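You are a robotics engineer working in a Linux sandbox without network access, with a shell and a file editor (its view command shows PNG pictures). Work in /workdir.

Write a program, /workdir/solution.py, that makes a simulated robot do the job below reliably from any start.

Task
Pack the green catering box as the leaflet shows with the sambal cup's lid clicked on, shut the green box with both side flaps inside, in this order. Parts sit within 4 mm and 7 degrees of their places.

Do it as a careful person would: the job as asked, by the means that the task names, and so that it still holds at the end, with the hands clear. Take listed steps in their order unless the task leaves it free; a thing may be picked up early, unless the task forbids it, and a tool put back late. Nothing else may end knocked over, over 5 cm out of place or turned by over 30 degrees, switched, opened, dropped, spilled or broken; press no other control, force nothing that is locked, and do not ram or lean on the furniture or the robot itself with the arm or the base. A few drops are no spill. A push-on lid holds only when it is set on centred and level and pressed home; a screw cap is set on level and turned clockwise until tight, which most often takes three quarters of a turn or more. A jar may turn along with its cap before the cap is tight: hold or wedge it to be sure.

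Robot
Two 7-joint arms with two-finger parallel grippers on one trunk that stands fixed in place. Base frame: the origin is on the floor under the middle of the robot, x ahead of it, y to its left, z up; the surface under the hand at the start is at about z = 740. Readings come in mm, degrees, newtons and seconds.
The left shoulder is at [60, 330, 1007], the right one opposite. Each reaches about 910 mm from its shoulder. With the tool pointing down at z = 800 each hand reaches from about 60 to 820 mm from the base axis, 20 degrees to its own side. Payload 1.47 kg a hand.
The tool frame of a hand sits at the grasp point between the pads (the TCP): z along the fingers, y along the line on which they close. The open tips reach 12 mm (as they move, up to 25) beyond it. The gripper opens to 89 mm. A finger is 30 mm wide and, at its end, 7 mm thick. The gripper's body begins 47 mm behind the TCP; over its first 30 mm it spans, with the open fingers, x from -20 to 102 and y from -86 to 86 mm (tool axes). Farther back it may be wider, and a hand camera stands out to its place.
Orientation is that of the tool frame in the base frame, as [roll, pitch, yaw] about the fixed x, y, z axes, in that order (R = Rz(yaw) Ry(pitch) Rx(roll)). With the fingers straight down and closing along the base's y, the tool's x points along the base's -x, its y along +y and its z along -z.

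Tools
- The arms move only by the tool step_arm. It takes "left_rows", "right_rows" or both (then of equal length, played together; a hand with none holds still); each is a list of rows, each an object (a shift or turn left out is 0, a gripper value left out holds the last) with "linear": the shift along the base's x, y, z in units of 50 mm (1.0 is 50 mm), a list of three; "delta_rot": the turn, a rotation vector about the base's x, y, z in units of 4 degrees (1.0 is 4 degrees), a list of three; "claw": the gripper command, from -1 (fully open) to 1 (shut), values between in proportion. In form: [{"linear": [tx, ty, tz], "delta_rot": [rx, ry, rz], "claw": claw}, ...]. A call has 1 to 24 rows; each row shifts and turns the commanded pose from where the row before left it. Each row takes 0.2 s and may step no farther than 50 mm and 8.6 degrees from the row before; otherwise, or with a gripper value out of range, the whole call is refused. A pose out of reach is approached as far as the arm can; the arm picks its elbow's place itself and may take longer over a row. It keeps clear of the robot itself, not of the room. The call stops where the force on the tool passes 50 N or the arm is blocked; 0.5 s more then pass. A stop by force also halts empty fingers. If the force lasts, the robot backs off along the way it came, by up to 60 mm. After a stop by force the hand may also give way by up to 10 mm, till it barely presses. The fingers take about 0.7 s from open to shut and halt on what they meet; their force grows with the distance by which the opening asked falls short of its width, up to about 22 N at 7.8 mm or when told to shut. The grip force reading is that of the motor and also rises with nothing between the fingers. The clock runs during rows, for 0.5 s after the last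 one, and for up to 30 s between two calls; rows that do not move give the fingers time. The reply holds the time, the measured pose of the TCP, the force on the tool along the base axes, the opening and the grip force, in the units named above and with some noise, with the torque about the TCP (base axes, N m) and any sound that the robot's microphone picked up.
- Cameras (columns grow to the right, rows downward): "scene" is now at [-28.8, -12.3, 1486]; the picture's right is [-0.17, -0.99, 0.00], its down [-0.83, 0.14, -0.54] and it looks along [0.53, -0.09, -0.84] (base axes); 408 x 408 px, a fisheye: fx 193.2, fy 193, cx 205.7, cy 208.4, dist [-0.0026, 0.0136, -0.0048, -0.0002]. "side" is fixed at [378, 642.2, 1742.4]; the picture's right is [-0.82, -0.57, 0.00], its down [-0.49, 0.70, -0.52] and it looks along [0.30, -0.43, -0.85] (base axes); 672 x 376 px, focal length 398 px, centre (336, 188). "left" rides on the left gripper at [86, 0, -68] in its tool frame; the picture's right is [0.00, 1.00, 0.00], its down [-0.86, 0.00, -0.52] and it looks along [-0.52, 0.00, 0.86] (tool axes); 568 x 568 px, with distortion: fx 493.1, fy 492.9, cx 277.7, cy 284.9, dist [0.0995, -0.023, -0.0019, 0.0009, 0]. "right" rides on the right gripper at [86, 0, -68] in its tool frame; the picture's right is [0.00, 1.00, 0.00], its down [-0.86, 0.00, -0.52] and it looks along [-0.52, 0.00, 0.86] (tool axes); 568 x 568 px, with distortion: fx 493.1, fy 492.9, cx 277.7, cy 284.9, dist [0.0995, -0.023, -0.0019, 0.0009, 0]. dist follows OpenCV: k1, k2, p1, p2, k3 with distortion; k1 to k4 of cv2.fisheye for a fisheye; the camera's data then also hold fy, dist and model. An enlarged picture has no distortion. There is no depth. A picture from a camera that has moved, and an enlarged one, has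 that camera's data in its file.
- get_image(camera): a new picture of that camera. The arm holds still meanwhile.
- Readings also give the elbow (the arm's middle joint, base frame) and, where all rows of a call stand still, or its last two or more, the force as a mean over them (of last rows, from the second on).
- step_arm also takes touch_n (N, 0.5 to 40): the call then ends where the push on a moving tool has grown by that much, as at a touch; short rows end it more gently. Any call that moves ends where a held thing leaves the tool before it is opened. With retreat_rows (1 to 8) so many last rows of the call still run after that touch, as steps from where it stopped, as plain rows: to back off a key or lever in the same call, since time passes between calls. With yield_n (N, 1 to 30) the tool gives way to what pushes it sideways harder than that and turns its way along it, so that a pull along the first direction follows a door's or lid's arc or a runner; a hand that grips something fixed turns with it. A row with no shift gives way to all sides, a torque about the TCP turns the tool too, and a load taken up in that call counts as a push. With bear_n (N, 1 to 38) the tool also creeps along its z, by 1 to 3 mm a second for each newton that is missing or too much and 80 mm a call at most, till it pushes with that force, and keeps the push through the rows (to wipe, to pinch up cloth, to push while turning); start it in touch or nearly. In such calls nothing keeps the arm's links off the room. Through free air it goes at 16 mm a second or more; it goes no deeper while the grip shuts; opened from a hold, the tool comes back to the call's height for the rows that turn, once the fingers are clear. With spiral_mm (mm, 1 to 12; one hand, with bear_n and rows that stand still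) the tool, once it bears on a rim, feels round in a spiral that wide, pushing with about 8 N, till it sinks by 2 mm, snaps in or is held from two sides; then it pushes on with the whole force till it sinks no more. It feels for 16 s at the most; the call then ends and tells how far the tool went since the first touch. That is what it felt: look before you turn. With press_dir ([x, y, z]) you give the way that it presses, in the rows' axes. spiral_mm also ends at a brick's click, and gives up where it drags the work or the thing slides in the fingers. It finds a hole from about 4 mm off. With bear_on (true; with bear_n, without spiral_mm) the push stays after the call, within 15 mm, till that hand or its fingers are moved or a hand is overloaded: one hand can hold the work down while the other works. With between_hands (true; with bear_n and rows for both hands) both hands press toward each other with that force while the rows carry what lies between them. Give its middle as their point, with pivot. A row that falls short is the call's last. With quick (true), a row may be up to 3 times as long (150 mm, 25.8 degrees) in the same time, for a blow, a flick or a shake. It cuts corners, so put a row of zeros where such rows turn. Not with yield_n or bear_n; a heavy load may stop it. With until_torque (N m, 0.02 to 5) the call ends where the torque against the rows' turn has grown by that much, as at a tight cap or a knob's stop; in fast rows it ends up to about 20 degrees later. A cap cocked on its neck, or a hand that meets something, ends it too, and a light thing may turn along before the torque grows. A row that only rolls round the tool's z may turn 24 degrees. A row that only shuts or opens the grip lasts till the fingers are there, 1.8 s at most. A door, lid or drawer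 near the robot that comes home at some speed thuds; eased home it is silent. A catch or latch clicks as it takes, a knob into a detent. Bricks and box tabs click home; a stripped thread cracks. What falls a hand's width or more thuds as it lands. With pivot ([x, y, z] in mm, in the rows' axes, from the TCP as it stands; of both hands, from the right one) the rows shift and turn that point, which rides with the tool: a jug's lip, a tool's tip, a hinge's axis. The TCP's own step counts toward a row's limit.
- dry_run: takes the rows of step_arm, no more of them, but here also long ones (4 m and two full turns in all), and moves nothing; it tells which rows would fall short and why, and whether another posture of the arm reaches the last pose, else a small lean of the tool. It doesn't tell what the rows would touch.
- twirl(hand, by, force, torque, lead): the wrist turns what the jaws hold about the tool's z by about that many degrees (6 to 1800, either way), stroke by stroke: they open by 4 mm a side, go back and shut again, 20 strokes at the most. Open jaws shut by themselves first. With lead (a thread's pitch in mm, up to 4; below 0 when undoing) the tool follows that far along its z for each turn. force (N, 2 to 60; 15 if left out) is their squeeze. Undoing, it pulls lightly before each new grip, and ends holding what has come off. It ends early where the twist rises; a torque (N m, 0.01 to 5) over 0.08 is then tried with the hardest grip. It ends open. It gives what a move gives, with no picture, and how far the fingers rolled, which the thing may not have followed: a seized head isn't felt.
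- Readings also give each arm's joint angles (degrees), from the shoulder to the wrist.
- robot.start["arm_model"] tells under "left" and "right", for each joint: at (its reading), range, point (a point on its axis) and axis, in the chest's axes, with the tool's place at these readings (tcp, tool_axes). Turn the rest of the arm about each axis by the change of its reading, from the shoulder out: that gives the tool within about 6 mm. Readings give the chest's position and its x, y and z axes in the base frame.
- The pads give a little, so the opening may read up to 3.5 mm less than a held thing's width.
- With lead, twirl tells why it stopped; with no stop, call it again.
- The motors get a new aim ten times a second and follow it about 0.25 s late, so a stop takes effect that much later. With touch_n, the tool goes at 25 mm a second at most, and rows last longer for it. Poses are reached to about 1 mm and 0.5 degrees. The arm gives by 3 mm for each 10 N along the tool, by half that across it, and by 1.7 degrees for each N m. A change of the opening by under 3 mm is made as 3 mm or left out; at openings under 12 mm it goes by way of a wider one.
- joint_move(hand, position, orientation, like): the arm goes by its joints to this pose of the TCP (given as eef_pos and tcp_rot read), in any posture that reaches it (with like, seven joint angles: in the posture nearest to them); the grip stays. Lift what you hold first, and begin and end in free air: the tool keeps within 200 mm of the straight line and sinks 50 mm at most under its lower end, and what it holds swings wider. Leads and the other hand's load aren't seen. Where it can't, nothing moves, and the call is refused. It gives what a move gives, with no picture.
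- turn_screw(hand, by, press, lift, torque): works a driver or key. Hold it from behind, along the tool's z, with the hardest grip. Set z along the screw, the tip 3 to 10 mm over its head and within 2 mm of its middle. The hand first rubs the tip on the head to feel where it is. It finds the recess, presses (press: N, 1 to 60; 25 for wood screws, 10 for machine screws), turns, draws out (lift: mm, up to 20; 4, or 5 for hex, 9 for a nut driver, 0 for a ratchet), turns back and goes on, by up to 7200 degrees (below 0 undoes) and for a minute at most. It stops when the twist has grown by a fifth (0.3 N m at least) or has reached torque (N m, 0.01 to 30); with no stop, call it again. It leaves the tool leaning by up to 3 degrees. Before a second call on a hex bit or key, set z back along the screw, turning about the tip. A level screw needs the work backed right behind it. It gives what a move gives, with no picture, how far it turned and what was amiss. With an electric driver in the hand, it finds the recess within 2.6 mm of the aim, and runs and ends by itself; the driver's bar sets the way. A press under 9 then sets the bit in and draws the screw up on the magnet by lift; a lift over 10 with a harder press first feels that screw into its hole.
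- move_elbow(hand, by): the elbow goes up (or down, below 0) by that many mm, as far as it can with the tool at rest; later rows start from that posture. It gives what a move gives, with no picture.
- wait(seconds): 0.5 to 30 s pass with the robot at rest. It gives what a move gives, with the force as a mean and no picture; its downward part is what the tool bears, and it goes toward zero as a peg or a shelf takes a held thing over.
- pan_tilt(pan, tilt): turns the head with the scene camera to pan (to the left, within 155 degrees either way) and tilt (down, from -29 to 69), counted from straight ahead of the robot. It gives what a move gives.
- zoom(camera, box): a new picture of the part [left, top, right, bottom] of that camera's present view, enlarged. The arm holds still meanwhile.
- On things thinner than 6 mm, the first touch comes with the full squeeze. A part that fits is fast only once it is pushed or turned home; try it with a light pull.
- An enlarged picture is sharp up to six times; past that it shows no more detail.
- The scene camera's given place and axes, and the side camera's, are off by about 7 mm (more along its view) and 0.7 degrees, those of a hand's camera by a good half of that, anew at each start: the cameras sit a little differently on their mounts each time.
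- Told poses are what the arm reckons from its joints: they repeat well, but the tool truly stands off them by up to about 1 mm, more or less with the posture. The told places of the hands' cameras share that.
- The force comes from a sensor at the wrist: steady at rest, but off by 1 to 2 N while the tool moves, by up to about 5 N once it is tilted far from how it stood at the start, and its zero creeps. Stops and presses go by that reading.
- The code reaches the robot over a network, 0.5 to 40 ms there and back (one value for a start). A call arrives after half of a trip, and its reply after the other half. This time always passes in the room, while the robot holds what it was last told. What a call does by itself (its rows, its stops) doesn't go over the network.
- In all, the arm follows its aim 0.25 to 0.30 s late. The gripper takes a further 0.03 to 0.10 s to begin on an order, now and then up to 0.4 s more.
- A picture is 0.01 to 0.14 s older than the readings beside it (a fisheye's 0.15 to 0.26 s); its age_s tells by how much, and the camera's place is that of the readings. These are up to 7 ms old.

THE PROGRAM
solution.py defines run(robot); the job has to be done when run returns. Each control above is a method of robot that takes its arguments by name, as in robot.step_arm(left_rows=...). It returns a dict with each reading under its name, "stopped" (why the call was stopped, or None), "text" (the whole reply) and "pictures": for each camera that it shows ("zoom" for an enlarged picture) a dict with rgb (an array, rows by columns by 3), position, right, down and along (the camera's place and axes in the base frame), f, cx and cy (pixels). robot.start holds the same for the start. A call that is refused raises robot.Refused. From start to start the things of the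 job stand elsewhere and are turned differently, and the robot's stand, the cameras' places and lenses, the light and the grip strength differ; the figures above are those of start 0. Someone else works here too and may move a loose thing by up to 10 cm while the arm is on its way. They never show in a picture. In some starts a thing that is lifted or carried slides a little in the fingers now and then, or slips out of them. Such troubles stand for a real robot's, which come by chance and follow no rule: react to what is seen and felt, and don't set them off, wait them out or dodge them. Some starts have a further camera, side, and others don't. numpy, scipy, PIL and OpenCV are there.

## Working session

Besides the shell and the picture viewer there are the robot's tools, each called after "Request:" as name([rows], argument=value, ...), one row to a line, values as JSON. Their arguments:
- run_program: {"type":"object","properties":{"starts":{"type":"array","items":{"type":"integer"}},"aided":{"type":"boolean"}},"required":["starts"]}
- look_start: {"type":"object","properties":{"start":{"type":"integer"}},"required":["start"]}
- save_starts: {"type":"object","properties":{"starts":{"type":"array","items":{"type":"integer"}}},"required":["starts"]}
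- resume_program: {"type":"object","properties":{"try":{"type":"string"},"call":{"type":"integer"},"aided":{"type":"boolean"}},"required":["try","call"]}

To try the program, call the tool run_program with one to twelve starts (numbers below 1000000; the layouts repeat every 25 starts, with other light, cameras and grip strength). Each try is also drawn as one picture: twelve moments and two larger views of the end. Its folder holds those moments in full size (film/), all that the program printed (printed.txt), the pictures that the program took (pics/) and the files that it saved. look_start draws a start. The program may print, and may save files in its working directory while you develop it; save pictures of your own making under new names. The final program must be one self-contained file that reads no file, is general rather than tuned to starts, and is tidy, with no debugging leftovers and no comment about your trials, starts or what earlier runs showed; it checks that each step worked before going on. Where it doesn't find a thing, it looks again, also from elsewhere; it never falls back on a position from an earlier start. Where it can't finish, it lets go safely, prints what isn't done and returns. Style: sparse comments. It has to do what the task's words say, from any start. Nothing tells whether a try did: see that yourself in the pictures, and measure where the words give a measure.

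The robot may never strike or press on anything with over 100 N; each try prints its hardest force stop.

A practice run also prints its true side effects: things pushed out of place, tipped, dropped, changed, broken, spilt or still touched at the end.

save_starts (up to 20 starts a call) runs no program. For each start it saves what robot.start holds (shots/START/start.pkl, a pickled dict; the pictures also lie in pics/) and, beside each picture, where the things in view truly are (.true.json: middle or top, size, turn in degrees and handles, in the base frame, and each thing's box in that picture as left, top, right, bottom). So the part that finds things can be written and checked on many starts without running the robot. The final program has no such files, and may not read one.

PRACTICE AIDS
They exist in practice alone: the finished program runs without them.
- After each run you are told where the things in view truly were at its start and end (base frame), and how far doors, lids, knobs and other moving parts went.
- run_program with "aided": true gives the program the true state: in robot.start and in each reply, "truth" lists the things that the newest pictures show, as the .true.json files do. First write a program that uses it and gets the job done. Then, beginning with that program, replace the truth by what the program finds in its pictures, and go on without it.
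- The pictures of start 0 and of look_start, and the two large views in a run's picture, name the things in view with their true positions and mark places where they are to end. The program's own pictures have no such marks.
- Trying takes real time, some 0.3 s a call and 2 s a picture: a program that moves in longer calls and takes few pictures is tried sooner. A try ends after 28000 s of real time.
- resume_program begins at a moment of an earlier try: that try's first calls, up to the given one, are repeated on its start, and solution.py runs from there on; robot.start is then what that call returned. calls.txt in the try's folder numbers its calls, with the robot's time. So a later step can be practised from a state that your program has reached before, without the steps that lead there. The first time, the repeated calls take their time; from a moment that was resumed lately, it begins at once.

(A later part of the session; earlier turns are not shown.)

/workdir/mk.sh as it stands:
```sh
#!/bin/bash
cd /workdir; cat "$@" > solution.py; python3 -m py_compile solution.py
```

```bash
cd /workdir; sed -n 370,700p src/g_job.py; cat dev/wrap.py dev/g.sh dev/drop.py
```

```text
        self.step(arm, arm.pose @ shift(z=-12), raised(arm.pose @ shift(z=-12), HOVER - 12), step=20)

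    def click(self, arm, goal):
        """Feels for the cup's rim with the cap, finds where the cap drops over it, and presses it home."""
        self.step(arm, raised(goal, 12) @ shift(5))
        idle = arm.force
        if not self.creep(arm, 1, idle, lambda force: force > 1.5, 12):
            raise Trouble('the cap does not meet the cup')
        rim = arm.pose[2, 3]
        for x, y, _ in np.vstack([(0, 0, 0), ring(1.7, 0, 7)[[0, 3, 4, 1, 6, 2, 5]], ring(3.3, 0, 11)]):
            over = shift(*rz(yaw_of(goal))[:2, :2] @ (x, y), rim + 1.5 - goal[2, 3]) @ goal
            self.step(arm, raised(arm.pose, 4 * (arm.force[2] - idle[2] > 1)), over)
            self.settle(arm, over)
            self.step(arm, raised(over, -4))
            if arm.pose[2, 3] < rim - 1.5 and arm.force[2] - idle[2] < 2:
                break
        else:
            raise Trouble('the cap does not go over the rim')
        self.press_home(arm, idle, 19)

    def press_home(self, arm, idle, most):
        self.rig.heard = ''
        self.creep(arm, 1.5, idle, lambda force: force > most or 'snap' in self.rig.heard)
        self.creep(arm, -2, idle, lambda force: force < 2.5)
        self.scene.clicked = 'snap' in self.rig.heard

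    def plan(self, name, goal):
        if name in ('box', 'liner') or self.scene.stands(name):
            return best_transfer(self.arms, self.scene, name, goal) or best_transfer(self.arms, self.scene, name, goal, 3)
        return None

    def move(self, name, way, spot):
        self.take(name, way)
        self.bring(way.arm, spot)
        self.put(way.arm, spot)

    def carry(self, name, spot=None):
        """Takes a thing to its place, or else to a spot on the table; if need be, by way of other spots."""
        goal = self.scene.target(name) if spot is None else spot
        for _ in range(5):
            way = self.plan(name, goal)
            if way:
                return self.move(name, way, spot)
            if not self.set_aside(name, goal) and not self.rescue(name):
                break
        raise self.miss(name, 'is out of reach')

    def set_aside(self, name, goal=None, reserved=()):
        """Puts a thing on a free spot, from where it can go to its goal; False if there is none."""
        found = []
        if name in ('box', 'liner') or self.scene.stands(name) and can_pick(self.arms, self.scene, name):
            for spot in side_spots(self.scene, name, reserved)[:150]:
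                way = best_transfer(self.arms, self.scene, name, spot)
                onward = way and (goal is None or best_transfer(self.arms, self.scene.after(name, spot), name, goal))
                if onward:
                    found.append((way.cost + (goal is not None and onward.cost) + 2 * len(found), len(found), way, spot))
                    if min(found)[0] < 15 + 6 * len(found):
                        break
        if found:
            self.move(name, *min(found)[2:])
        return bool(found)

    def rescue(self, name):
        """Gets a thing that lies on its side, or in a tight place, upright onto the free table; False if it cannot."""
        plan = name in STEADY and rescue_plan(self.arms, self.scene, name)
        if plan:
            self.move(name, *plan)
            self.hunt(name, self.middle(name))
        return bool(plan)

    def nudge(self, name):
        """Takes a thing that is nearly in its place, and shifts it there."""
        ways = transfers(self.arms, self.scene, name, self.scene.target(name), 1)
        if ways:
            self.take(name, ways[0])
            self.settle(ways[0].arm, raised(self.aim(ways[0].arm, None), 1.5))
            self.put(ways[0].arm)
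        return bool(ways)

    def rest_fingers(self, name):
        """Brings the shut fingers down to just above a thing in the box. Returns the arm, if one can."""
        way = finger_rest(self.arms, self.scene, name)
        if not way:
            return None
        arm, pose = way
        arm.grip(0)
        self.travel(arm, raised(pose, TABLE + HOVER + 10 - pose[2, 3] + tip(0)))
        if not self.follow({arm: arm.path([arm.pose, raised(pose, 5)], 10)[1:]}, touch_n=2):
            self.settle(arm, raised(pose, 5))
        return arm

    def lift_fingers(self, arm):
        self.step(arm, raised(arm.pose, 6), raised(arm.pose, 60), step=20)

    def slide(self, name):
        """Rests the shut fingers lightly on a thing in the box, and draws it to its place."""
        arm = self.rest_fingers(name)
        if arm:
            if self.creep(arm, 0.9, arm.force, lambda force: force > (1.2 if name == 'tofu' else 2), 14):
                self.step(arm, shift(*self.scene.offset(name)) @ arm.pose, step=1)
            self.lift_fingers(arm)
        return bool(arm)

    def press_cap(self):
        """Presses on the middle of a cap that lies on the cup but has not clicked."""
        arm = self.rest_fingers('cap')
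        if arm:
            self.press_home(arm, arm.force, 30)
            self.lift_fingers(arm)

    def insist(self, action):
        """Repeats an action until it works, taking stock anew after each mishap."""
        for attempt in range(TRIES):
            try:
                if attempt:
                    self.recover()
                return action()
            except Trouble as trouble:
                if attempt == TRIES - 1 or self.rig.state['time'] > PATIENCE:
                    raise
                print(f'Trying again: {trouble}')

    def unload(self, arm):
        """Puts a load back where it came from, or else sets it down on whatever lies below."""
        with contextlib.suppress(Trouble):
            if arm.load and arm.load.way.out is UP:
                self.bring(arm, arm.load.origin)
                self.put(arm, arm.load.origin)
        if arm.load:
            name, pose, grip = arm.load.name, arm.pose @ arm.load.pose, arm.load.way.grip
            self.follow({arm: arm.path([arm.pose, raised(arm.pose, TABLE - pose[2, 3])], 15)[1:]}, touch_n=3)
            self.scene.move(name, arm.pose @ arm.load.pose)
            self.lost.append(name)
            arm.grip(grip.approach)
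            arm.load = None
            self.back_off(arm)

    def recover(self):
        for arm in self.arms:
            self.back_off(arm)
        for arm in self.arms:
            self.unload(arm)
        for name in sorted(set(self.lost), key=lambda name: (name != 'box', self.lost.index(name))):
            self.hunt(name, self.middle(name))
        if self.scene.contents() and max(self.scene.hinges[1:]) < 20:
            self.inspect()

    # ------------------------------------------------------------ the steps

    def set_box(self):
        """Stands the box where both hands can shut it."""
        choices = []
        for spot, in_way in itertools.islice(box_spots(self.arms, self.scene), 5):
            if spot is self.scene.at['box'] or transfers(self.arms, self.scene, 'box', spot, enough=1) or in_way:
                hard = 0 if in_way else hard_things(self.arms, self.scene, spot)
                choices.append((hard + 1.5 * len(in_way), len(choices), spot, in_way))
                if not hard:
                    break
        if not choices:
            raise Trouble('there is no room for the box')
        spot, in_way = min(choices)[2:]
        stays = spot is self.scene.at['box']
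        for name in in_way:
            if not self.set_aside(name, reserved=box_room(spot)):
                self.rescue(name)
                raise Trouble(f'the {name} is in the way of the box')
        if not stays:
            self.carry('box', spot)

    def measure_box(self):
        """Looks at the box from all round with both hands, which also tells better how their cameras sit."""
        views = self.look_round_box()
        still = [name for name in ('liner', 'cap', 'cup', 'tofu', 'drumstick')
                 if self.eyes.fit(name, self.overview, self.scene.at[name], NEARBY).agreement > SEEN]
        self.eyes.calibrate(views + self.overview[:4], {'box': views, **{name: self.overview for name in still}})

    def correct(self, name):
        """Sets right a thing that sits off its place in the box; False if there is nothing to be done."""
        shifted, turned = self.scene.error(name)
        if name == 'liner':
            return self.scene.contents() == [name] and (shifted > 1.6 or turned > 1.2) and self.nudge(name)
        if name in FOODS and turned > 4.5 and self.nudge(name):
            return True
        return name != 'cup' and norm(self.scene.offset(name)) > 1.7 and self.slide(name)

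    def pack(self, name):
        """Puts a thing in its place, and sees that all in the box sits well."""
        due = ORDER[:ORDER.index(name) + 1]
        for thing in due:
            if not self.scene.packed(thing):
                self.carry(thing)
                self.inspect()
                if thing == 'cap' and self.scene.capped and not self.scene.clicked:
                    self.press_cap()
                    self.inspect()
        for attempt in range(4):
            for thing in due:
                if thing in self.lost or not self.scene.packed(thing):
                    raise Trouble(f'the {thing} is not in its place')
            if attempt == 3 or not [thing for thing in due if self.correct(thing)]:
                break
            self.inspect()

    def fold_flap(self, arm):
        """Straddles a flap with the fingers and turns it in."""
        scene, hinge = self.scene, 1 + (arm.side < 0)
        box, lid, fold = scene.at['box'], scene.hinges[0], scene.hinges[hinge]
        arm.grip(34)
        self.travel(arm, box @ fork(-arm.side, lid, fold, 34, 70), alone=False)
        fit = self.eyes.fit('box', [self.eyes.snap(arm)], box, NEARBY)
        if fit.agreement < 0.3:
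            raise self.miss('box')
        self.step(arm, box @ fork(-arm.side, lid, fold, 34), step=20, touch_n=4)
        arm.grip(3.5)
        self.unhindered(self.follow({arm: [box @ fork(-arm.side, lid, f) for f in np.linspace(fold, FOLDED, 15)]}))
        scene.hinges[hinge] = FOLDED

    def tuck_in(self):
        """Folds both flaps and lowers the lid until they are inside the box."""
        (left, right), box, lid = self.arms, self.scene.at['box'], self.scene.hinges[0]
        try:
            self.fold_flap(left)
            left.grip(12)
            self.step(left, box @ fork(-1, lid, FOLDED, 12, aside=4.25))
            self.fold_flap(right)
            idle = right.force
            right.grip(0)
            if right.read('finger_force') < 10:
                right.grip(12)
                right.grip(0)
            if right.width < 0.15 or not self.creep(right, 1, idle, lambda force: force > 5, 8):
                raise Trouble('the flap is not between the fingers')
            angle, lower = lid, 0.0
            for angles in np.linspace(lid, HALF_SHUT, 21)[1:].reshape(5, 4):  # the pinching hand keeps the box down on the table
                sunk = (box @ fork(1, angle, FOLDED))[2, 3] - right.pose[2, 3] + lower
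                self.unhindered(self.follow({left: [box @ fork(-1, a, FOLDED, 12, aside=4.25) for a in angles],
                                             right: [raised(box, -sunk) @ fork(1, a, FOLDED) for a in angles]}))
                self.scene.hinges[0] = angle = angles[-1]
                lower = np.clip((6 + idle[2] - right.force[2]) / 3, -1.5, 1.5)
        finally:
            self.unfork()

    def unfork(self):
        """Draws both hands off the flaps."""
        box, lid = self.scene.at['box'], self.scene.hinges[0]
        for arm in self.arms:
            if apart(arm.pose, arm.rest) > 20 and arm.width < 14:
                arm.grip(14)
        self.scene.hinges[1:] = np.minimum(self.scene.hinges[1:], 92 if lid < 65 else SPRUNG)
        for arm in self.arms:
            if apart(arm.pose, arm.rest) > 20:
                clear = arm.pose @ shift(z=-80)
                self.step(arm, clear, *[box @ lid_frame(a) @ inv(box @ lid_frame(lid)) @ clear
                                        for a in np.linspace(lid, max(lid, 85), 3)[1:]], step=20)
                self.park(arm)

    def press_lid(self):
        arm, box = self.rig.right, self.scene.at['box']
        arm.grip(0)
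        way = [box @ shift(*apply(lid_frame(a), (0, -125, 0))) @ pinch((0, 15.5, 0), 90, 0, 0) for a in np.linspace(70, 2, 18)]
        self.travel(arm, way[0])
        idle = arm.force
        self.unhindered(self.follow({arm: way[1:]}))
        self.creep(arm, 1.5, idle, lambda force: force > 3, 8)
        self.scene.hinges[:] = 0, 97, 97
        self.back_off(arm)

    def shut(self):
        self.look_round_box()
        if self.scene.hinges[0] > 80:
            self.tuck_in()
            self.look_round_box()
        if self.scene.hinges[0] > 65 or min(self.scene.hinges[1:]) < 80:
            raise Trouble('the flaps are not both inside')
        self.press_lid()
        self.look_round_box()
        if self.scene.hinges[0] > 4:
            raise Trouble('the lid stands open')

    def withdraw(self):
        """Lets go of whatever is held, and takes both hands clear."""
        for action, arm in itertools.product((self.back_off, self.unload, self.park), self.arms):
            with contextlib.suppress(Trouble):
                action(arm)


def run(robot):
    job = Job(robot)
    steps = {'stand the box ready': job.set_box, 'measure the box': job.measure_box,
             **{f'pack the {name}': functools.partial(job.pack, name) for name in ORDER}, 'shut the box': job.shut}
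    try:
        job.survey()
        for title in list(steps):
            job.insist(steps[title])
            del steps[title]
        print('The box is packed and shut.')
    except Trouble as trouble:
        print(f'Giving up: {trouble}. Not done: {", ".join(steps)}.')
    job.withdraw()


# ================= dev only
import pickle, time as _time, traceback
np.set_printoptions(precision=1, suppress=True, linewidth=200)
SHORT={'green catering box':'box','divided liner':'liner','paper rice parcel':'rice','fried drumstick':'drumstick','sambal cup':'cup','sambal cup lid':'cap','fried tofu':'tofu','fried tempeh':'tempeh','baby cucumber':'cucumber'}
BEGAN=_time.time(); WALL=[2100]
TRACE=open('trace.txt','w'); TR={}; HELD=set(); LOG=open('log.txt','w'); SHOTS=[]; J=[None]; NC=[0]; CTX=[]
def log(*a): print(f"[{NC[0]} {J[0].rig.state['time']:.0f}]",*a,file=LOG,flush=True)
def tpose(n):
    t=TR[n]; return shift(*t['centre'][:2],t['centre'][2]-t['size'][2]/2)@rz(t['yaw'])
def terr(n,P):
    if n not in TR or P is None: return ''
    T=tpose(n); per=360 if n in('box','liner','drumstick') else 180
    d=apply(P,(0,0,TR[n]['size'][2]/2))-TR[n]['centre']; d=d@level(P)[:3,:3]
    return f"err {d} "+('' if n in ROUND else f"{(yaw_of(P)-yaw_of(T)+per/2)%per-per/2:.1f}")
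KNOWN={'stopped','text','time','chest position','chest axes','head pan, tilt','truth','arm_model','pictures'}|{h+'_'+k for h in('left','right') for k in('eef_pos','tcp_rot','contact_force','mean force','ft_torque','grip_width','finger_force','joint angles','elbow')}|{'taken'}|{h+" joints allow a turn about the tool's z of" for h in('left','right')}; SAID=set()
def joints(): return ' '.join(a.name[0]+str(a.read('joint angles').round().astype(int).tolist()).replace(' ','') for a in J[0].arms)
_call=Rig.call
def call(self,tool,**k):
    if _time.time()-BEGAN>WALL[0]: raise RuntimeError('wall time is up')
    t0=self.state['time']; r=_call(self,tool,**k); NC[0]+=1
    if tool!='get_image':
        hs=[a for a in self.arms if a.name+'_rows' in k or k.get('hand')==a.name]
        print(NC[0],'/'.join(CTX[-2:]),tool[:5],max([len(k.get(a.name+'_rows',[])) for a in self.arms]),f"{r['time']-t0:.1f}s",*[f"{a.name[0]} {a.pose[:3,3].round(1)} {a.read('joint angles').round().astype(int).tolist()} w{a.width} g{a.read('finger_force')} F{a.force}" for a in hs],file=TRACE,flush=True)
    for t in r.get('truth') or []:
        n=SHORT.get(t['name'],t['name']); o=TR.get(n)
        if o and n in SIZE and n not in HELD and not any(a.load and a.load.name==n for a in self.arms) and norm(np.subtract(t['centre'],o['centre']))>8: log('  MOVED',n,o['centre'],'->',t['centre'],t['yaw'],t['tilt'],'/'.join(CTX))
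        if n in HELD and not any(a.load and a.load.name==n for a in self.arms): HELD.discard(n)
        TR[n]=t
    HELD.update(a.load.name for a in self.arms if a.load)
    if r.get('stopped'): log('STOP',tool,r['stopped'][:200],joints())
    extra=set(r)-KNOWN
    lines=[l for l in r['text'].split('\n') if l and l.split(':')[0] not in KNOWN and not l.startswith('stopped')]
    for l in lines:
        key=''.join(c for c in l if not c.isdigit())[:40]
        if key not in SAID or 'sound' in l or 'hear' in l: SAID.add(key); log('TEXT',tool,l[:260])
    return r
Rig.call=call
_snap=Eyes.snap
def snap(self,arm):
    v=_snap(self,arm); v.index=len(SHOTS)
    pic=dict(v.picture); pic['rgb']=cv2.imencode('.png',np.asarray(pic['rgb']))[1]
    SHOTS.append(dict(hand=arm.name,pic=pic,width=arm.width,truth=dict(TR),at=dict(self.scene.at),load=arm.load and tuple(arm.load[:2]),near=v.near,hinges=self.scene.hinges.copy(),ctx=list(CTX),call=NC[0],mount=arm.mount,grey=arm.grey,packed=self.scene.contents()))
    if arm.load and arm.load.name in TR: log('  held',v.index,terr(arm.load.name,v.tool@arm.load.pose),'tilt',TR[arm.load.name].get('tilt'),arm.width,arm.read('finger_force'),'J3',arm.read('joint angles')[2])
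    return v
Eyes.snap=snap
_fit=Eyes.fit
def fit(self,name,views,guess,*a,**k):
    f=_fit(self,name,views,guess,*a,**k)
    if not CTX or CTX[-1] not in('search','locate','hollow_up'): log('  fit',name,[v.index for v in views],f'{f.agreement:.2f} moved {apart(f.pose,guess):.1f}',terr(name,f.pose),f.hinges if name=='box' else '')
    return f
Eyes.fit=fit
def traced(cls,fn,after=None,quiet=False):
    f=getattr(cls,fn)
    def g(self,*a,**k):
        CTX.append(fn); t=_time.process_time()
        if not quiet: log(fn,*[x if isinstance(x,str) else x.name for x in a if isinstance(x,(str,Arm))])
        try: r=f(self,*a,**k)
        except Trouble as e: log('TROUBLE in',fn,e); raise
        finally: CTX.pop()
        if after: after(self,r,*a)
        return r
    setattr(cls,fn,g)
traced(Eyes,'search',lambda s,r,n,v,*a:log('  search',n,len(v),f'{r[0][0]:.2f}',terr(n,r[0].pose)) if 'locate' not in CTX else 0,True)
traced(Eyes,'calibrate',lambda s,r,*a:log('  mounts',*[np.r_[(inv(m.told_mount)@m.mount)[:3,3],10*turn_between(m.told_mount,m.mount)] for m in s.rig.arms],terr('box',s.scene.at.get('box'))))
def desc(G): return f"{round(bearing(G[:3,1])+90)%360}/{np.degrees(np.arcsin(G[2,0])):.0f}"
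traced(Job,'take',lambda s,r,n,w:log('  took',w.arm.name,desc(w.grasp),f'cost {w.cost:.0f} width {w.arm.width} force {w.arm.read("finger_force")}'))
traced(Eyes,'locate',lambda s,r,n,v,p:log('  LOCATE',n,[w.index for w in v],f'{r.agreement:.2f}',r.pose is not None and f"tilt {tilt_of(r.pose):.0f} true {TR.get(n,{}).get('tilt')} err {middle(n,r.pose)-TR.get(n,{}).get('centre',0)} in {s.scene.after(n,r.pose).inside(n)}"),True)
traced(Eyes,'hollow_up',lambda s,r,*a:log('  HOLLOW',np.array(r)*100,TR.get('cap',{}).get('tilt')),True)
_plan=rescue_plan
def rescue_plan(arms,scene,name,detour=True):
    t=_time.process_time(); r=_plan(arms,scene,name,detour)
    if detour:
        pickle.dump(dict(scene=vars(scene),start=START,wall=arms[0].rig.wall,name=name),open(f'rescue_{NC[0]}.pkl','wb'))
        log('  RESCUE',name,f'{_time.process_time()-t:.0f}s',r and f"{r[0].arm.name} cost {r[0].cost:.0f} pick {desc(scene.at[name]@r[0].grasp)} place {desc(r[1]@r[0].grasp)} tilt {tilt_of(r[1]):.0f} at {r[1][:3,3]} w {r[0].grip.width:.0f}/{r[0].grip.approach:.0f} out {r[0].out}")
    return r
for fn in ('rescue','unload','bring','put','hunt','set_aside','set_box','shut','inspect','nudge','slide','click','press_cap','look_round_box','unfork','recover','tuck_in','press_lid'): traced(Job,fn)
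def result(n):
    if n not in TR or 'box' not in TR: return '?'
    B=tpose('box'); want=Scene(); want.at['box']=B; want.at['liner']=want.target('liner'); want.at['cup']=want.target('cup'); W=want.target(n); per=360 if n in('liner','drumstick') else 180
    return f"{n[:4]}{apply(inv(W),TR[n]['centre'])-(0,0,TR[n]['size'][2]/2)}"+('' if n in ROUND else f"{(TR[n]['yaw']-yaw_of(B)+per/2)%per-per/2:.0f}")
def packed(s,r,n):
    log('  ALL',*[result(m) for m in s.scene.contents()])
    log('  RESULT',result(n),'believed',s.scene.error(n),joints()); pickle.dump(dict(wall=s.rig.wall,at=s.scene.at,trodden=s.scene.trodden,hinges=s.scene.hinges,clicked=s.scene.clicked,dishes=s.scene.dishes,mounts=[(a.mount,a.told_mount,a.grey) for a in s.arms],start=START),open(f'state_{NC[0]}.pkl','wb'))
traced(Job,'pack',packed)
_grip=Arm.grip
def peek(arm,tag):
    n=arm.load.name; J[0].eyes.snap(arm)
    if n in TR and n!='box': log('  '+tag,result(n),'tilt',TR[n]['tilt'],'box',TR['box']['centre'],TR['box']['yaw'],result('liner'),'lid',TR.get('box lid',{}).get('now'),'hand',arm.name[0],desc(inv(arm.load.pose)))
def grip(self,w):
    let=self.load and TR and CTX and CTX[-1]=='put'
    if let: peek(self,'BEFORE')
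    r=_grip(self,w)
    if let: J[0].rig.call('wait',seconds=0.5); peek(self,'AFTER')
    if w<55 and w!=GRIP['box'].approach and w not in(18,44,40) and CTX and CTX[-1] in ('take','tuck_in','press_lid'): log('  grip',w,self.width,self.read('finger_force'))
    return r
Arm.grip=grip
_creep=Job.creep
def creep(self,arm,depth,idle,done,*a):
    z=arm.pose[:3,3]; n=NC[0]; r=_creep(self,arm,depth,idle,done,*a); log('  creep',depth,r,NC[0]-n,arm.pose[:3,3]-z,arm.force-idle,self.rig.heard[-30:]); return r
Job.creep=creep
_check=Job.check_load
def check_load(self,arm,view=None):
    if not arm.load: return
    n=arm.load.name; P=arm.pose@arm.load.pose; O=arm.load.origin
    try: return _check(self,arm,view)
    except Trouble:
        J[0].rig.call('wait',seconds=1); J[0].rig.call('get_image',camera='scene'); J[0].eyes.snap(arm); t=TR.get(n,{})
        log('  SLIP',n,CTX,'from',O[:3,3],'at',P[:3,3],'lies',t.get('centre'),t.get('yaw'),'tilt',t.get('tilt'),t.get('foot_top_z'),'box',self.scene.at.get('box',np.eye(4))[:2,3]); raise
Job.check_load=check_load
_swing=Arm.swing
def swing(self,pose,like):
    q=self.read('joint angles'); r=_swing(self,pose,like)
    if np.abs(self.read('joint angles')-like).max()>25: log('  POSTURE',self.name,q.round(),'like',like.round(),'got',self.read('joint angles').round(),pose[:3,3].round())
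    return r
Arm.swing=swing
_travel=Job.travel
def travel(self,arm,*goals,**k):
    try: return _travel(self,arm,*goals,**k)
    except Trouble as e:
        if 'no free way' in str(e):
            log('  NOWAY',arm.name,arm.pose[:3,3],joints(),goals[0][:3,3],len(goals)); pickle.dump(dict(scene=vars(self.scene),state={k:v for k,v in self.rig.state.items() if k!='pictures'},arm=arm.name,goals=goals,wall=self.rig.wall,load=arm.load and tuple(arm.load[:4])+(None,)),open(f'noway_{NC[0]}.pkl','wb'))
        raise
Job.travel=travel
_init=Job.__init__
def init(self,robot): _init(self,robot); J[0]=self
Job.__init__=init
_run=run
def run(robot):
    global START
    START={k:v for k,v in robot.start.items() if k!='pictures'}; START['pictures']={h:robot.start['pictures'][h] for h in ('left','right') if h in robot.start.get('pictures',{})}
    t=_time.process_time()
    try: _run(robot)
    except Exception: log(traceback.format_exc()); print(traceback.format_exc()[-300:])
    pickle.dump(dict(shots=SHOTS,start=START),open('shots.pkl','wb'))
    print(f"t={J[0].rig.state['time']:.0f} cpu={_time.process_time()-t:.0f}",*([result(n) for n in ORDER] if TR else []))
#!/bin/bash
# short digest of a run's logs
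for d in /workdir/runs/$1_start${2:-*}; do echo "== ${d##*_start} $(( ($(stat -c %Y $d/log.txt)-$(stat -c %Y $d/solution.py))/60 ))min"
grep -E "LOCATE|HOLLOW|RESCUE|SLIP|NOWAY|TROUBLE in (pack|shut|set_box|recover)|MOVED|POSTURE|Error" $d/log.txt | grep -v "slipped out" | sed -E "s/\['pack', //; s/ from \[[^]]*\]//; s/ \[7[0-9.]*, [0-9.]*\] box.*//; s/ out \[.*//; s/\.0([], ])/\1/g; s/  +/ /g; s/^\[([0-9]+) [0-9]+\]/\1/" | cut -c1-130 | head -${N:-24}; done

# ---- dev only: lets things fall on the way, to exercise the recovery
DROPPED=set(); DICE=[None]; DROP_P=0.6; DROP_ONLY=ORDER[1:]
_lead=Job.lead
def lead(self,arm,*stops):
    if DICE[0] is None: DICE[0]=np.random.default_rng(int(abs(START['left_eef_pos'][0]*10))+SEED)
    n=arm.load and arm.load.name
    if n in DROP_ONLY and n not in DROPPED and 'rescue' not in CTX:
        DROPPED.add(n)
        if DICE[0].random()<DROP_P:
            poses=arm.path([arm.pose,*stops],28)[1:]; k=int(DICE[0].random()**1.3*len(poses))
            if k>2: _lead(self,arm,*poses[:k-2][::-1][::2][::-1]) if len(stops)>1 else _lead(self,arm,poses[k-3])
            P=np.array([arm.pose,*poses[max(k-2,0):k+3]]); g=arm.load.way.grip
            rows=[{'linear':(d/50).tolist(),'delta_rot':(t/4).tolist()} for d,t in zip(np.diff(P[:,:3,3],axis=0),turn_between(P[:-1],P[1:]))]
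            rows[min(1,len(rows)-1)]['claw']=1-2*(g.width+7)/OPEN
            self.rig.call('step_arm',**{arm.name+'_rows':rows+[{},{}]}); arm.grip(g.squeeze); self.check_load(arm)
    return _lead(self,arm,*stops)
Job.lead=lead
Job.shut=lambda self: None
SEED=0
```

```bash
cd /workdir; ./mk.sh src/*.py; cp -r src src_045; wc solution.py
```

```text
 1933 11849 96379 solution.py
```

Request:
run_program(starts=[41,27,33,44])

```text
start 41: the program ran to its end; ended at 10 s after 5 calls; force stops 0; side effects: none; picture: runs/045_start41/film.png
truly, at the start (base frame, mm): green catering box middle [647.0, 53.0, 769.0], turned 124.0 degrees; divided liner middle [393.0, 182.0, 753.0], turned 58.0 degrees; paper rice parcel middle [710.0, 406.0, 764.0], turned -107.0 degrees; baby cucumber middle [706.0, -140.0, 756.0], turned -10.0 degrees; fried drumstick middle [678.0, 300.0, 760.0], turned -99.0 degrees; sambal cup middle [647.0, -406.0, 755.0], turned 141.0 degrees; fried tofu middle [706.0, -205.0, 758.0], turned -95.0 degrees; fried tempeh middle [706.0, -268.0, 760.0], turned -86.0 degrees; sambal cup lid middle [566.0, -226.0, 745.0], turned -168.0 degrees; lid side flap middle [508.0, 107.0, 856.0], turned to -0.0 degrees (shut 101.0, open 0.0); box lid middle [575.0, 4.0, 865.0], turned to -8.1 degrees (shut 97.0, open 0.0); lid side flap middle [645.0, -96.0, 856.0], turned to -0.0 degrees (shut 101.0, open 0.0); shallow steel dish middle [706.0, -205.0, 746.0], turned -90.0 degrees; shallow steel dish middle [691.0, 344.0, 746.0], turned -107.0 degrees
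truly, at the end (base frame, mm): green catering box middle [647.0, 53.0, 769.0], turned 124.0 degrees; divided liner middle [393.0, 182.0, 753.0], turned 58.0 degrees; paper rice parcel middle [710.0, 406.0, 764.0], turned -107.0 degrees; baby cucumber middle [706.0, -140.0, 756.0], turned -10.0 degrees; fried drumstick middle [678.0, 300.0, 760.0], turned -99.0 degrees; sambal cup middle [647.0, -406.0, 755.0], turned 141.0 degrees; fried tofu middle [706.0, -205.0, 758.0], turned -95.0 degrees; fried tempeh middle [706.0, -268.0, 760.0], turned -86.0 degrees; sambal cup lid middle [566.0, -226.0, 745.0], turned -168.0 degrees; box lid middle [575.0, 4.0, 865.0], turned to -8.1 degrees (shut 97.0, open 0.0); lid side flap middle [645.0, -96.0, 856.0], turned to -0.0 degrees (shut 101.0, open 0.0); lid side flap middle [508.0, 107.0, 856.0], turned to -0.0 degrees (shut 101.0, open 0.0); shallow steel dish middle [706.0, -205.0, 746.0], turned -90.0 degrees
truly, parts that move: lid side flap turns from 101 (shut) to 0 (open) degrees: -0 at the start, -0 to -0 on the way, -0 at the end; box lid turns from 97 (shut) to 0 (open) degrees: -8.1 at the start, -8.1 to -8.1 on the way, -8.1 at the end; lid side flap turns from 101 (shut) to 0 (open) degrees: -0 at the start, -0 to -0 on the way, -0 at the end
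Giving up: stopped (right hand): the arm was blocked (forearm on something outside); the commanded pose is now the measured one. Not done: stand the box ready, measure the box, pack the liner, pack the drumstick, pack the rice, pack the cup, pack the cap, pack the tofu, pack the tempeh, pack the cucumber, shut the box.

start 27: the program ran to its end; ended at 1474 s after 622 calls; force stops 0; side effects: none; picture: runs/045_start27/film.png
truly, at the start (base frame, mm): green catering box middle [413.0, 93.0, 769.0], turned 41.0 degrees; divided liner middle [543.0, 384.0, 753.0], turned -62.0 degrees; paper rice parcel middle [736.0, 353.0, 764.0], turned -91.0 degrees; baby cucumber middle [648.0, -220.0, 756.0], turned -17.0 degrees; fried drumstick middle [735.0, 243.0, 760.0], turned -83.0 degrees; sambal cup middle [537.0, -82.0, 755.0], turned 150.0 degrees; fried tofu middle [640.0, -285.0, 758.0], turned -102.0 degrees; fried tempeh middle [633.0, -347.0, 760.0], turned -93.0 degrees; sambal cup lid middle [636.0, 93.0, 745.0], turned -65.0 degrees; lid side flap middle [451.0, 237.0, 856.0], turned to -0.0 degrees (shut 101.0, open 0.0); box lid middle [357.0, 159.0, 865.0], turned to -8.1 degrees (shut 97.0, open 0.0); lid side flap middle [265.0, 77.0, 856.0], turned to -0.0 degrees (shut 101.0, open 0.0); shallow steel dish middle [640.0, -285.0, 746.0], turned -97.0 degrees
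truly, at the end (base frame, mm): green catering box middle [355.0, 8.0, 769.0], turned -93.0 degrees; divided liner middle [354.0, 8.0, 754.0], turned -94.0 degrees; paper rice parcel middle [375.0, 64.0, 763.0], turned 87.0 degrees; baby cucumber middle [648.0, -220.0, 756.0], turned -17.0 degrees; fried drumstick middle [388.0, -24.0, 760.0], turned -92.0 degrees; sambal cup middle [537.0, -84.0, 755.0], turned 150.0 degrees; fried tofu middle [640.0, -285.0, 758.0], turned -102.0 degrees; fried tempeh middle [633.0, -347.0, 760.0], turned -93.0 degrees; sambal cup lid middle [636.0, 93.0, 745.0], turned -65.0 degrees; lid side flap middle [469.0, 125.0, 844.0], turned to -0.0 degrees (shut 101.0, open 0.0); lid side flap middle [456.0, -121.0, 844.0], turned to -0.0 degrees (shut 101.0, open 0.0); box lid middle [468.0, 2.0, 851.0], turned to -33.0 degrees (shut 97.0, open 0.0)
truly, parts that move: lid side flap turns from 101 (shut) to 0 (open) degrees: -0 at the start, -0 to -0 on the way, -0 at the end; box lid turns from 97 (shut) to 0 (open) degrees: -8.1 at the start, -33 to -8.1 on the way, -33 at the end; lid side flap turns from 101 (shut) to 0 (open) degrees: -0 at the start, -0 to -0 on the way, -0 at the end; lid side flap turns from 101 (shut) to 0 (open) degrees: -0 at the start, -0 to -0 on the way, -0 at the end; lid side flap turns from 101 (shut) to 0 (open) degrees: -0 at the start, -0 to -0 on the way, -0 at the end; lid side flap turns from 101 (shut) to 0 (open) degrees: -0 at the start, -0 to -0 on the way, -0 at the end; lid side flap turns from 101 (shut) to 0 (open) degrees: -0 at the start, -0 to -0 on the way, -0 at the end; lid side flap turns from 101 (shut) to 0 (open) degrees: -0 at the start, -0 to -0 on the way, -0 at the end
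Trying again: the box slipped out of the fingers
Trying again: the box is not where it was
Trying again: the box was not found
Trying again: the box was not found
Trying again: the box was not found
Trying again: the box was not found
Trying again: the box was not found
Trying again: the box was not found
Giving up: the box was not found. Not done: pack the cup, pack the cap, pack the tofu, pack the tempeh, pack the cucumber, shut the box.

start 33: the program ran to its end; ended at 746 s after 558 calls; force stops 0; side effects: none; picture: runs/045_start33/film.png
truly, at the start (base frame, mm): green catering box middle [566.0, -8.0, 769.0], turned 174.0 degrees; divided liner middle [543.0, 246.0, 753.0], turned 154.0 degrees; paper rice parcel middle [749.0, 313.0, 764.0], turned -92.0 degrees; baby cucumber middle [772.0, -201.0, 756.0], turned -5.0 degrees; fried drumstick middle [745.0, 203.0, 760.0], turned -84.0 degrees; sambal cup middle [546.0, -393.0, 755.0], turned -9.0 degrees; fried tofu middle [777.0, -266.0, 758.0], turned -90.0 degrees; fried tempeh middle [782.0, -329.0, 760.0], turned -81.0 degrees; sambal cup lid middle [843.0, -90.0, 745.0], turned 128.0 degrees; lid side flap middle [435.0, -79.0, 856.0], turned to -0.0 degrees (shut 101.0, open 0.0); box lid middle [557.0, -94.0, 865.0], turned to -8.1 degrees (shut 97.0, open 0.0)
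truly, at the end (base frame, mm): green catering box middle [436.0, -35.0, 769.0], turned -90.0 degrees; divided liner middle [435.0, -35.0, 754.0], turned -90.0 degrees; paper rice parcel middle [455.0, 22.0, 763.0], turned -88.0 degrees; baby cucumber middle [395.0, 21.0, 756.0], turned 88.0 degrees; fried drumstick middle [470.0, -66.0, 760.0], turned -90.0 degrees; sambal cup middle [410.0, -35.0, 758.0], turned 103.0 degrees; fried tofu middle [410.0, -76.0, 758.0], turned 92.0 degrees; fried tempeh middle [409.0, -108.0, 759.0], turned 92.0 degrees; sambal cup lid middle [410.0, -35.0, 772.0], turned 179.0 degrees; lid side flap middle [444.0, -134.0, 775.0], turned to 96.9 degrees (shut 101.0, open 0.0)
truly, parts that move: lid side flap turns from 101 (shut) to 0 (open) degrees: -0 at the start, -0 to 96.9 on the way, 96.9 at the end; box lid turns from 97 (shut) to 0 (open) degrees: -8.1 at the start, -10 to 98 on the way, 98 at the end; lid side flap turns from 101 (shut) to 0 (open) degrees: -0 at the start, -0 to -0 on the way, -0 at the end; lid side flap turns from 101 (shut) to 0 (open) degrees: -0 at the start, -0 to -0 on the way, -0 at the end; lid side flap turns from 101 (shut) to 0 (open) degrees: -0 at the start, -0 to -0 on the way, -0 at the end; lid side flap turns from 101 (shut) to 0 (open) degrees: -0 at the start, -0 to -0 on the way, -0 at the end; lid side flap turns from 101 (shut) to 0 (open) degrees: -0 at the start, -0 to -0 on the way, -0 at the end; lid side flap turns from 101 (shut) to 0 (open) degrees: -0 at the start, -0 to -0 on the way, -0 at the end
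The box is packed and shut.

start 44: the program ran to its end; ended at 847 s after 606 calls; force stops 0; side effects: none; picture: runs/045_start44/film.png
truly, at the start (base frame, mm): green catering box middle [477.0, 37.0, 769.0], turned 48.0 degrees; divided liner middle [443.0, 410.0, 753.0], turned 127.0 degrees; paper rice parcel middle [721.0, 366.0, 764.0], turned -83.0 degrees; baby cucumber middle [780.0, -22.0, 756.0], turned -3.0 degrees; fried drumstick middle [735.0, 257.0, 760.0], turned -75.0 degrees; sambal cup middle [724.0, 127.0, 755.0], turned -161.0 degrees; fried tofu middle [788.0, -87.0, 758.0], turned -88.0 degrees; fried tempeh middle [796.0, -149.0, 760.0], turned -79.0 degrees; sambal cup lid middle [487.0, -196.0, 745.0], turned -22.0 degrees; lid side flap middle [497.0, 185.0, 856.0], turned to -0.0 degrees (shut 101.0, open 0.0); box lid middle [413.0, 95.0, 865.0], turned to -8.1 degrees (shut 97.0, open 0.0); lid side flap middle [333.0, 2.0, 856.0], turned to -0.0 degrees (shut 101.0, open 0.0)
truly, at the end (base frame, mm): green catering box middle [495.0, 0.0, 769.0], turned -90.0 degrees; divided liner middle [496.0, -1.0, 754.0], turned -89.0 degrees; paper rice parcel middle [512.0, 56.0, 763.0], turned 90.0 degrees; baby cucumber middle [454.0, 55.0, 756.0], turned 90.0 degrees; fried drumstick middle [530.0, -31.0, 760.0], turned -86.0 degrees; sambal cup middle [471.0, 1.0, 758.0], turned 144.0 degrees; fried tofu middle [471.0, -43.0, 758.0], turned -89.0 degrees; fried tempeh middle [471.0, -74.0, 759.0], turned -88.0 degrees; sambal cup lid middle [471.0, 1.0, 772.0], turned 66.0 degrees
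truly, parts that move: lid side flap turns from 101 (shut) to 0 (open) degrees: -0 at the start, -0 to -0 on the way, -0 at the end; box lid turns from 97 (shut) to 0 (open) degrees: -8.1 at the start, -11.8 to 98 on the way, 98 at the end; lid side flap turns from 101 (shut) to 0 (open) degrees: -0 at the start, -0 to -0 on the way, -0 at the end; lid side flap turns from 101 (shut) to 0 (open) degrees: -0 at the start, -0 to -0 on the way, -0 at the end; lid side flap turns from 101 (shut) to 0 (open) degrees: -0 at the start, -0 to -0 on the way, -0 at the end; lid side flap turns from 101 (shut) to 0 (open) degrees: -0 at the start, -0 to -0 on the way, -0 at the end; lid side flap turns from 101 (shut) to 0 (open) degrees: -0 at the start, -0 to -0 on the way, -0 at the end; lid side flap turns from 101 (shut) to 0 (open) degrees: -0 at the start, -0 to -0 on the way, -0 at the end
Trying again: the liner slipped out of the fingers
The box is packed and shut.
```

View /workdir/runs/045_start41/film.png

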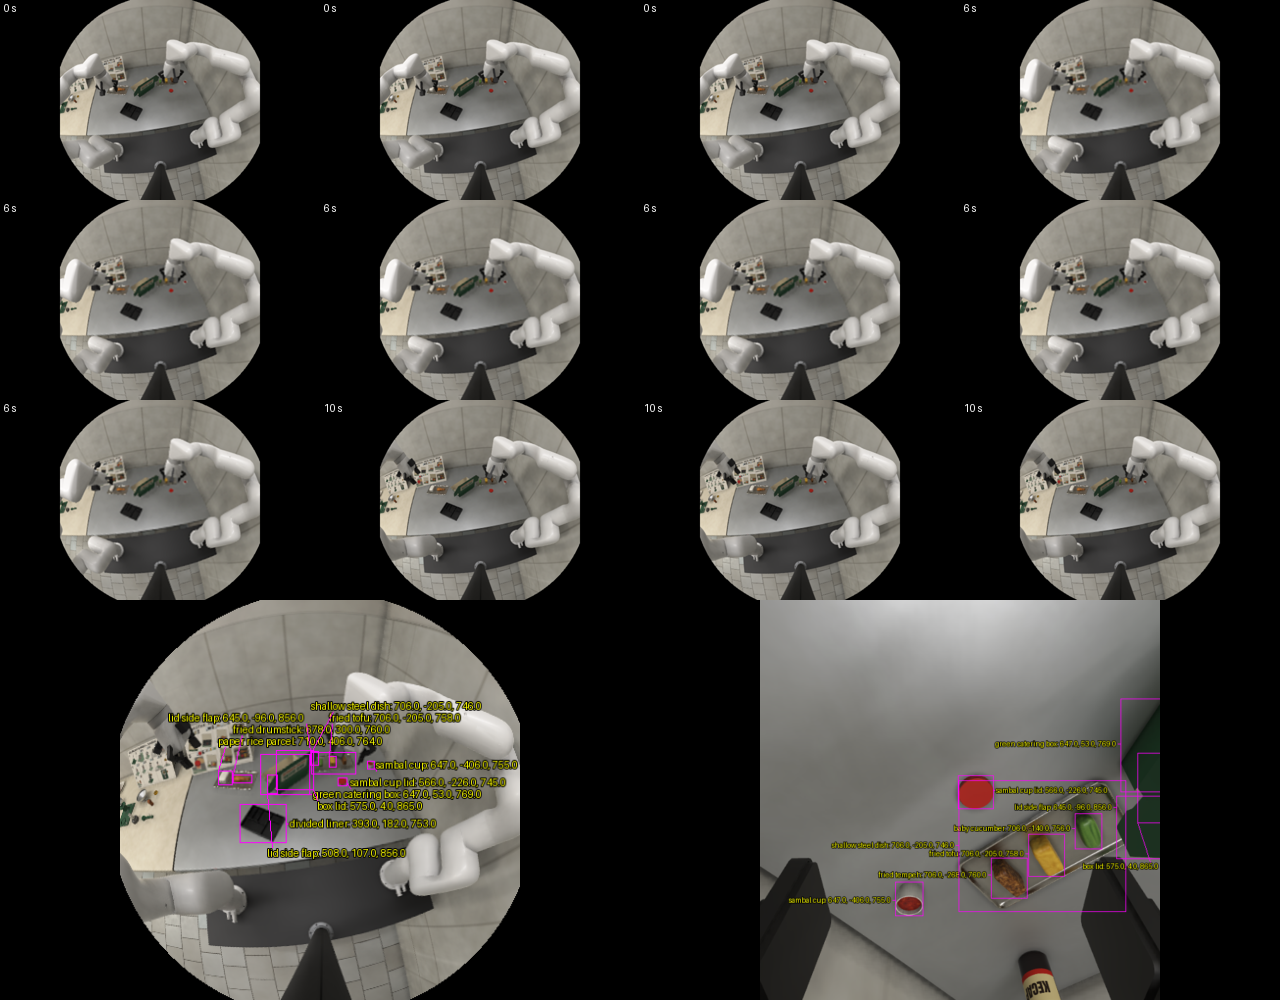

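```bash
cd /workdir; ls runs/045_start41 runs/045_start41/pics; cat runs/045_start41/calls.txt | cut -c1-400
```

```text
runs/045_start41:
calls.txt
film
film.png
pics
printed.txt
solution.py

runs/045_start41/pics:
000_left.json
000_left.png
000_right.json
000_right.png
000_scene.json
000_scene.png
000_side.json
000_side.png
002_left.json
002_left.png
1 4.4 s joint_move
2 4.4 s get_image
3 6.0 s joint_move
4 8.1 s joint_move
5 9.7 s joint_move
```

Request:
save_starts(starts=[41,66,91,116,141,27,52,77,166,191])

```text
shots/41: start.pkl, pics/000_scene.true.json, pics/000_right.true.json, pics/000_left.true.json, pics/000_side.true.json
shots/66: start.pkl, pics/000_scene.true.json, pics/000_right.true.json, pics/000_left.true.json, pics/000_side.true.json
shots/91: start.pkl, pics/000_scene.true.json, pics/000_right.true.json, pics/000_left.true.json, pics/000_side.true.json
shots/116: start.pkl, pics/000_scene.true.json, pics/000_right.true.json, pics/000_left.true.json, pics/000_side.true.json
shots/141: start.pkl, pics/000_scene.true.json, pics/000_right.true.json, pics/000_left.true.json, pics/000_side.true.json
shots/27: start.pkl, pics/000_scene.true.json, pics/000_right.true.json, pics/000_left.true.json, pics/000_side.true.json
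shots/52: start.pkl, pics/000_scene.true.json, pics/000_right.true.json, pics/000_left.true.json, pics/000_side.true.json
shots/77: start.pkl, pics/000_scene.true.json, pics/000_right.true.json, pics/000_left.true.json, pics/000_side.true.json
shots/166: start.pkl, pics/000_scene.true.json, pics/000_right.true.json, pics/000_left.true.json, pics/000_side.true.json
shots/191: start.pkl, pics/000_scene.true.json, pics/000_right.true.json, pics/000_left.true.json, pics/000_side.true.json
```

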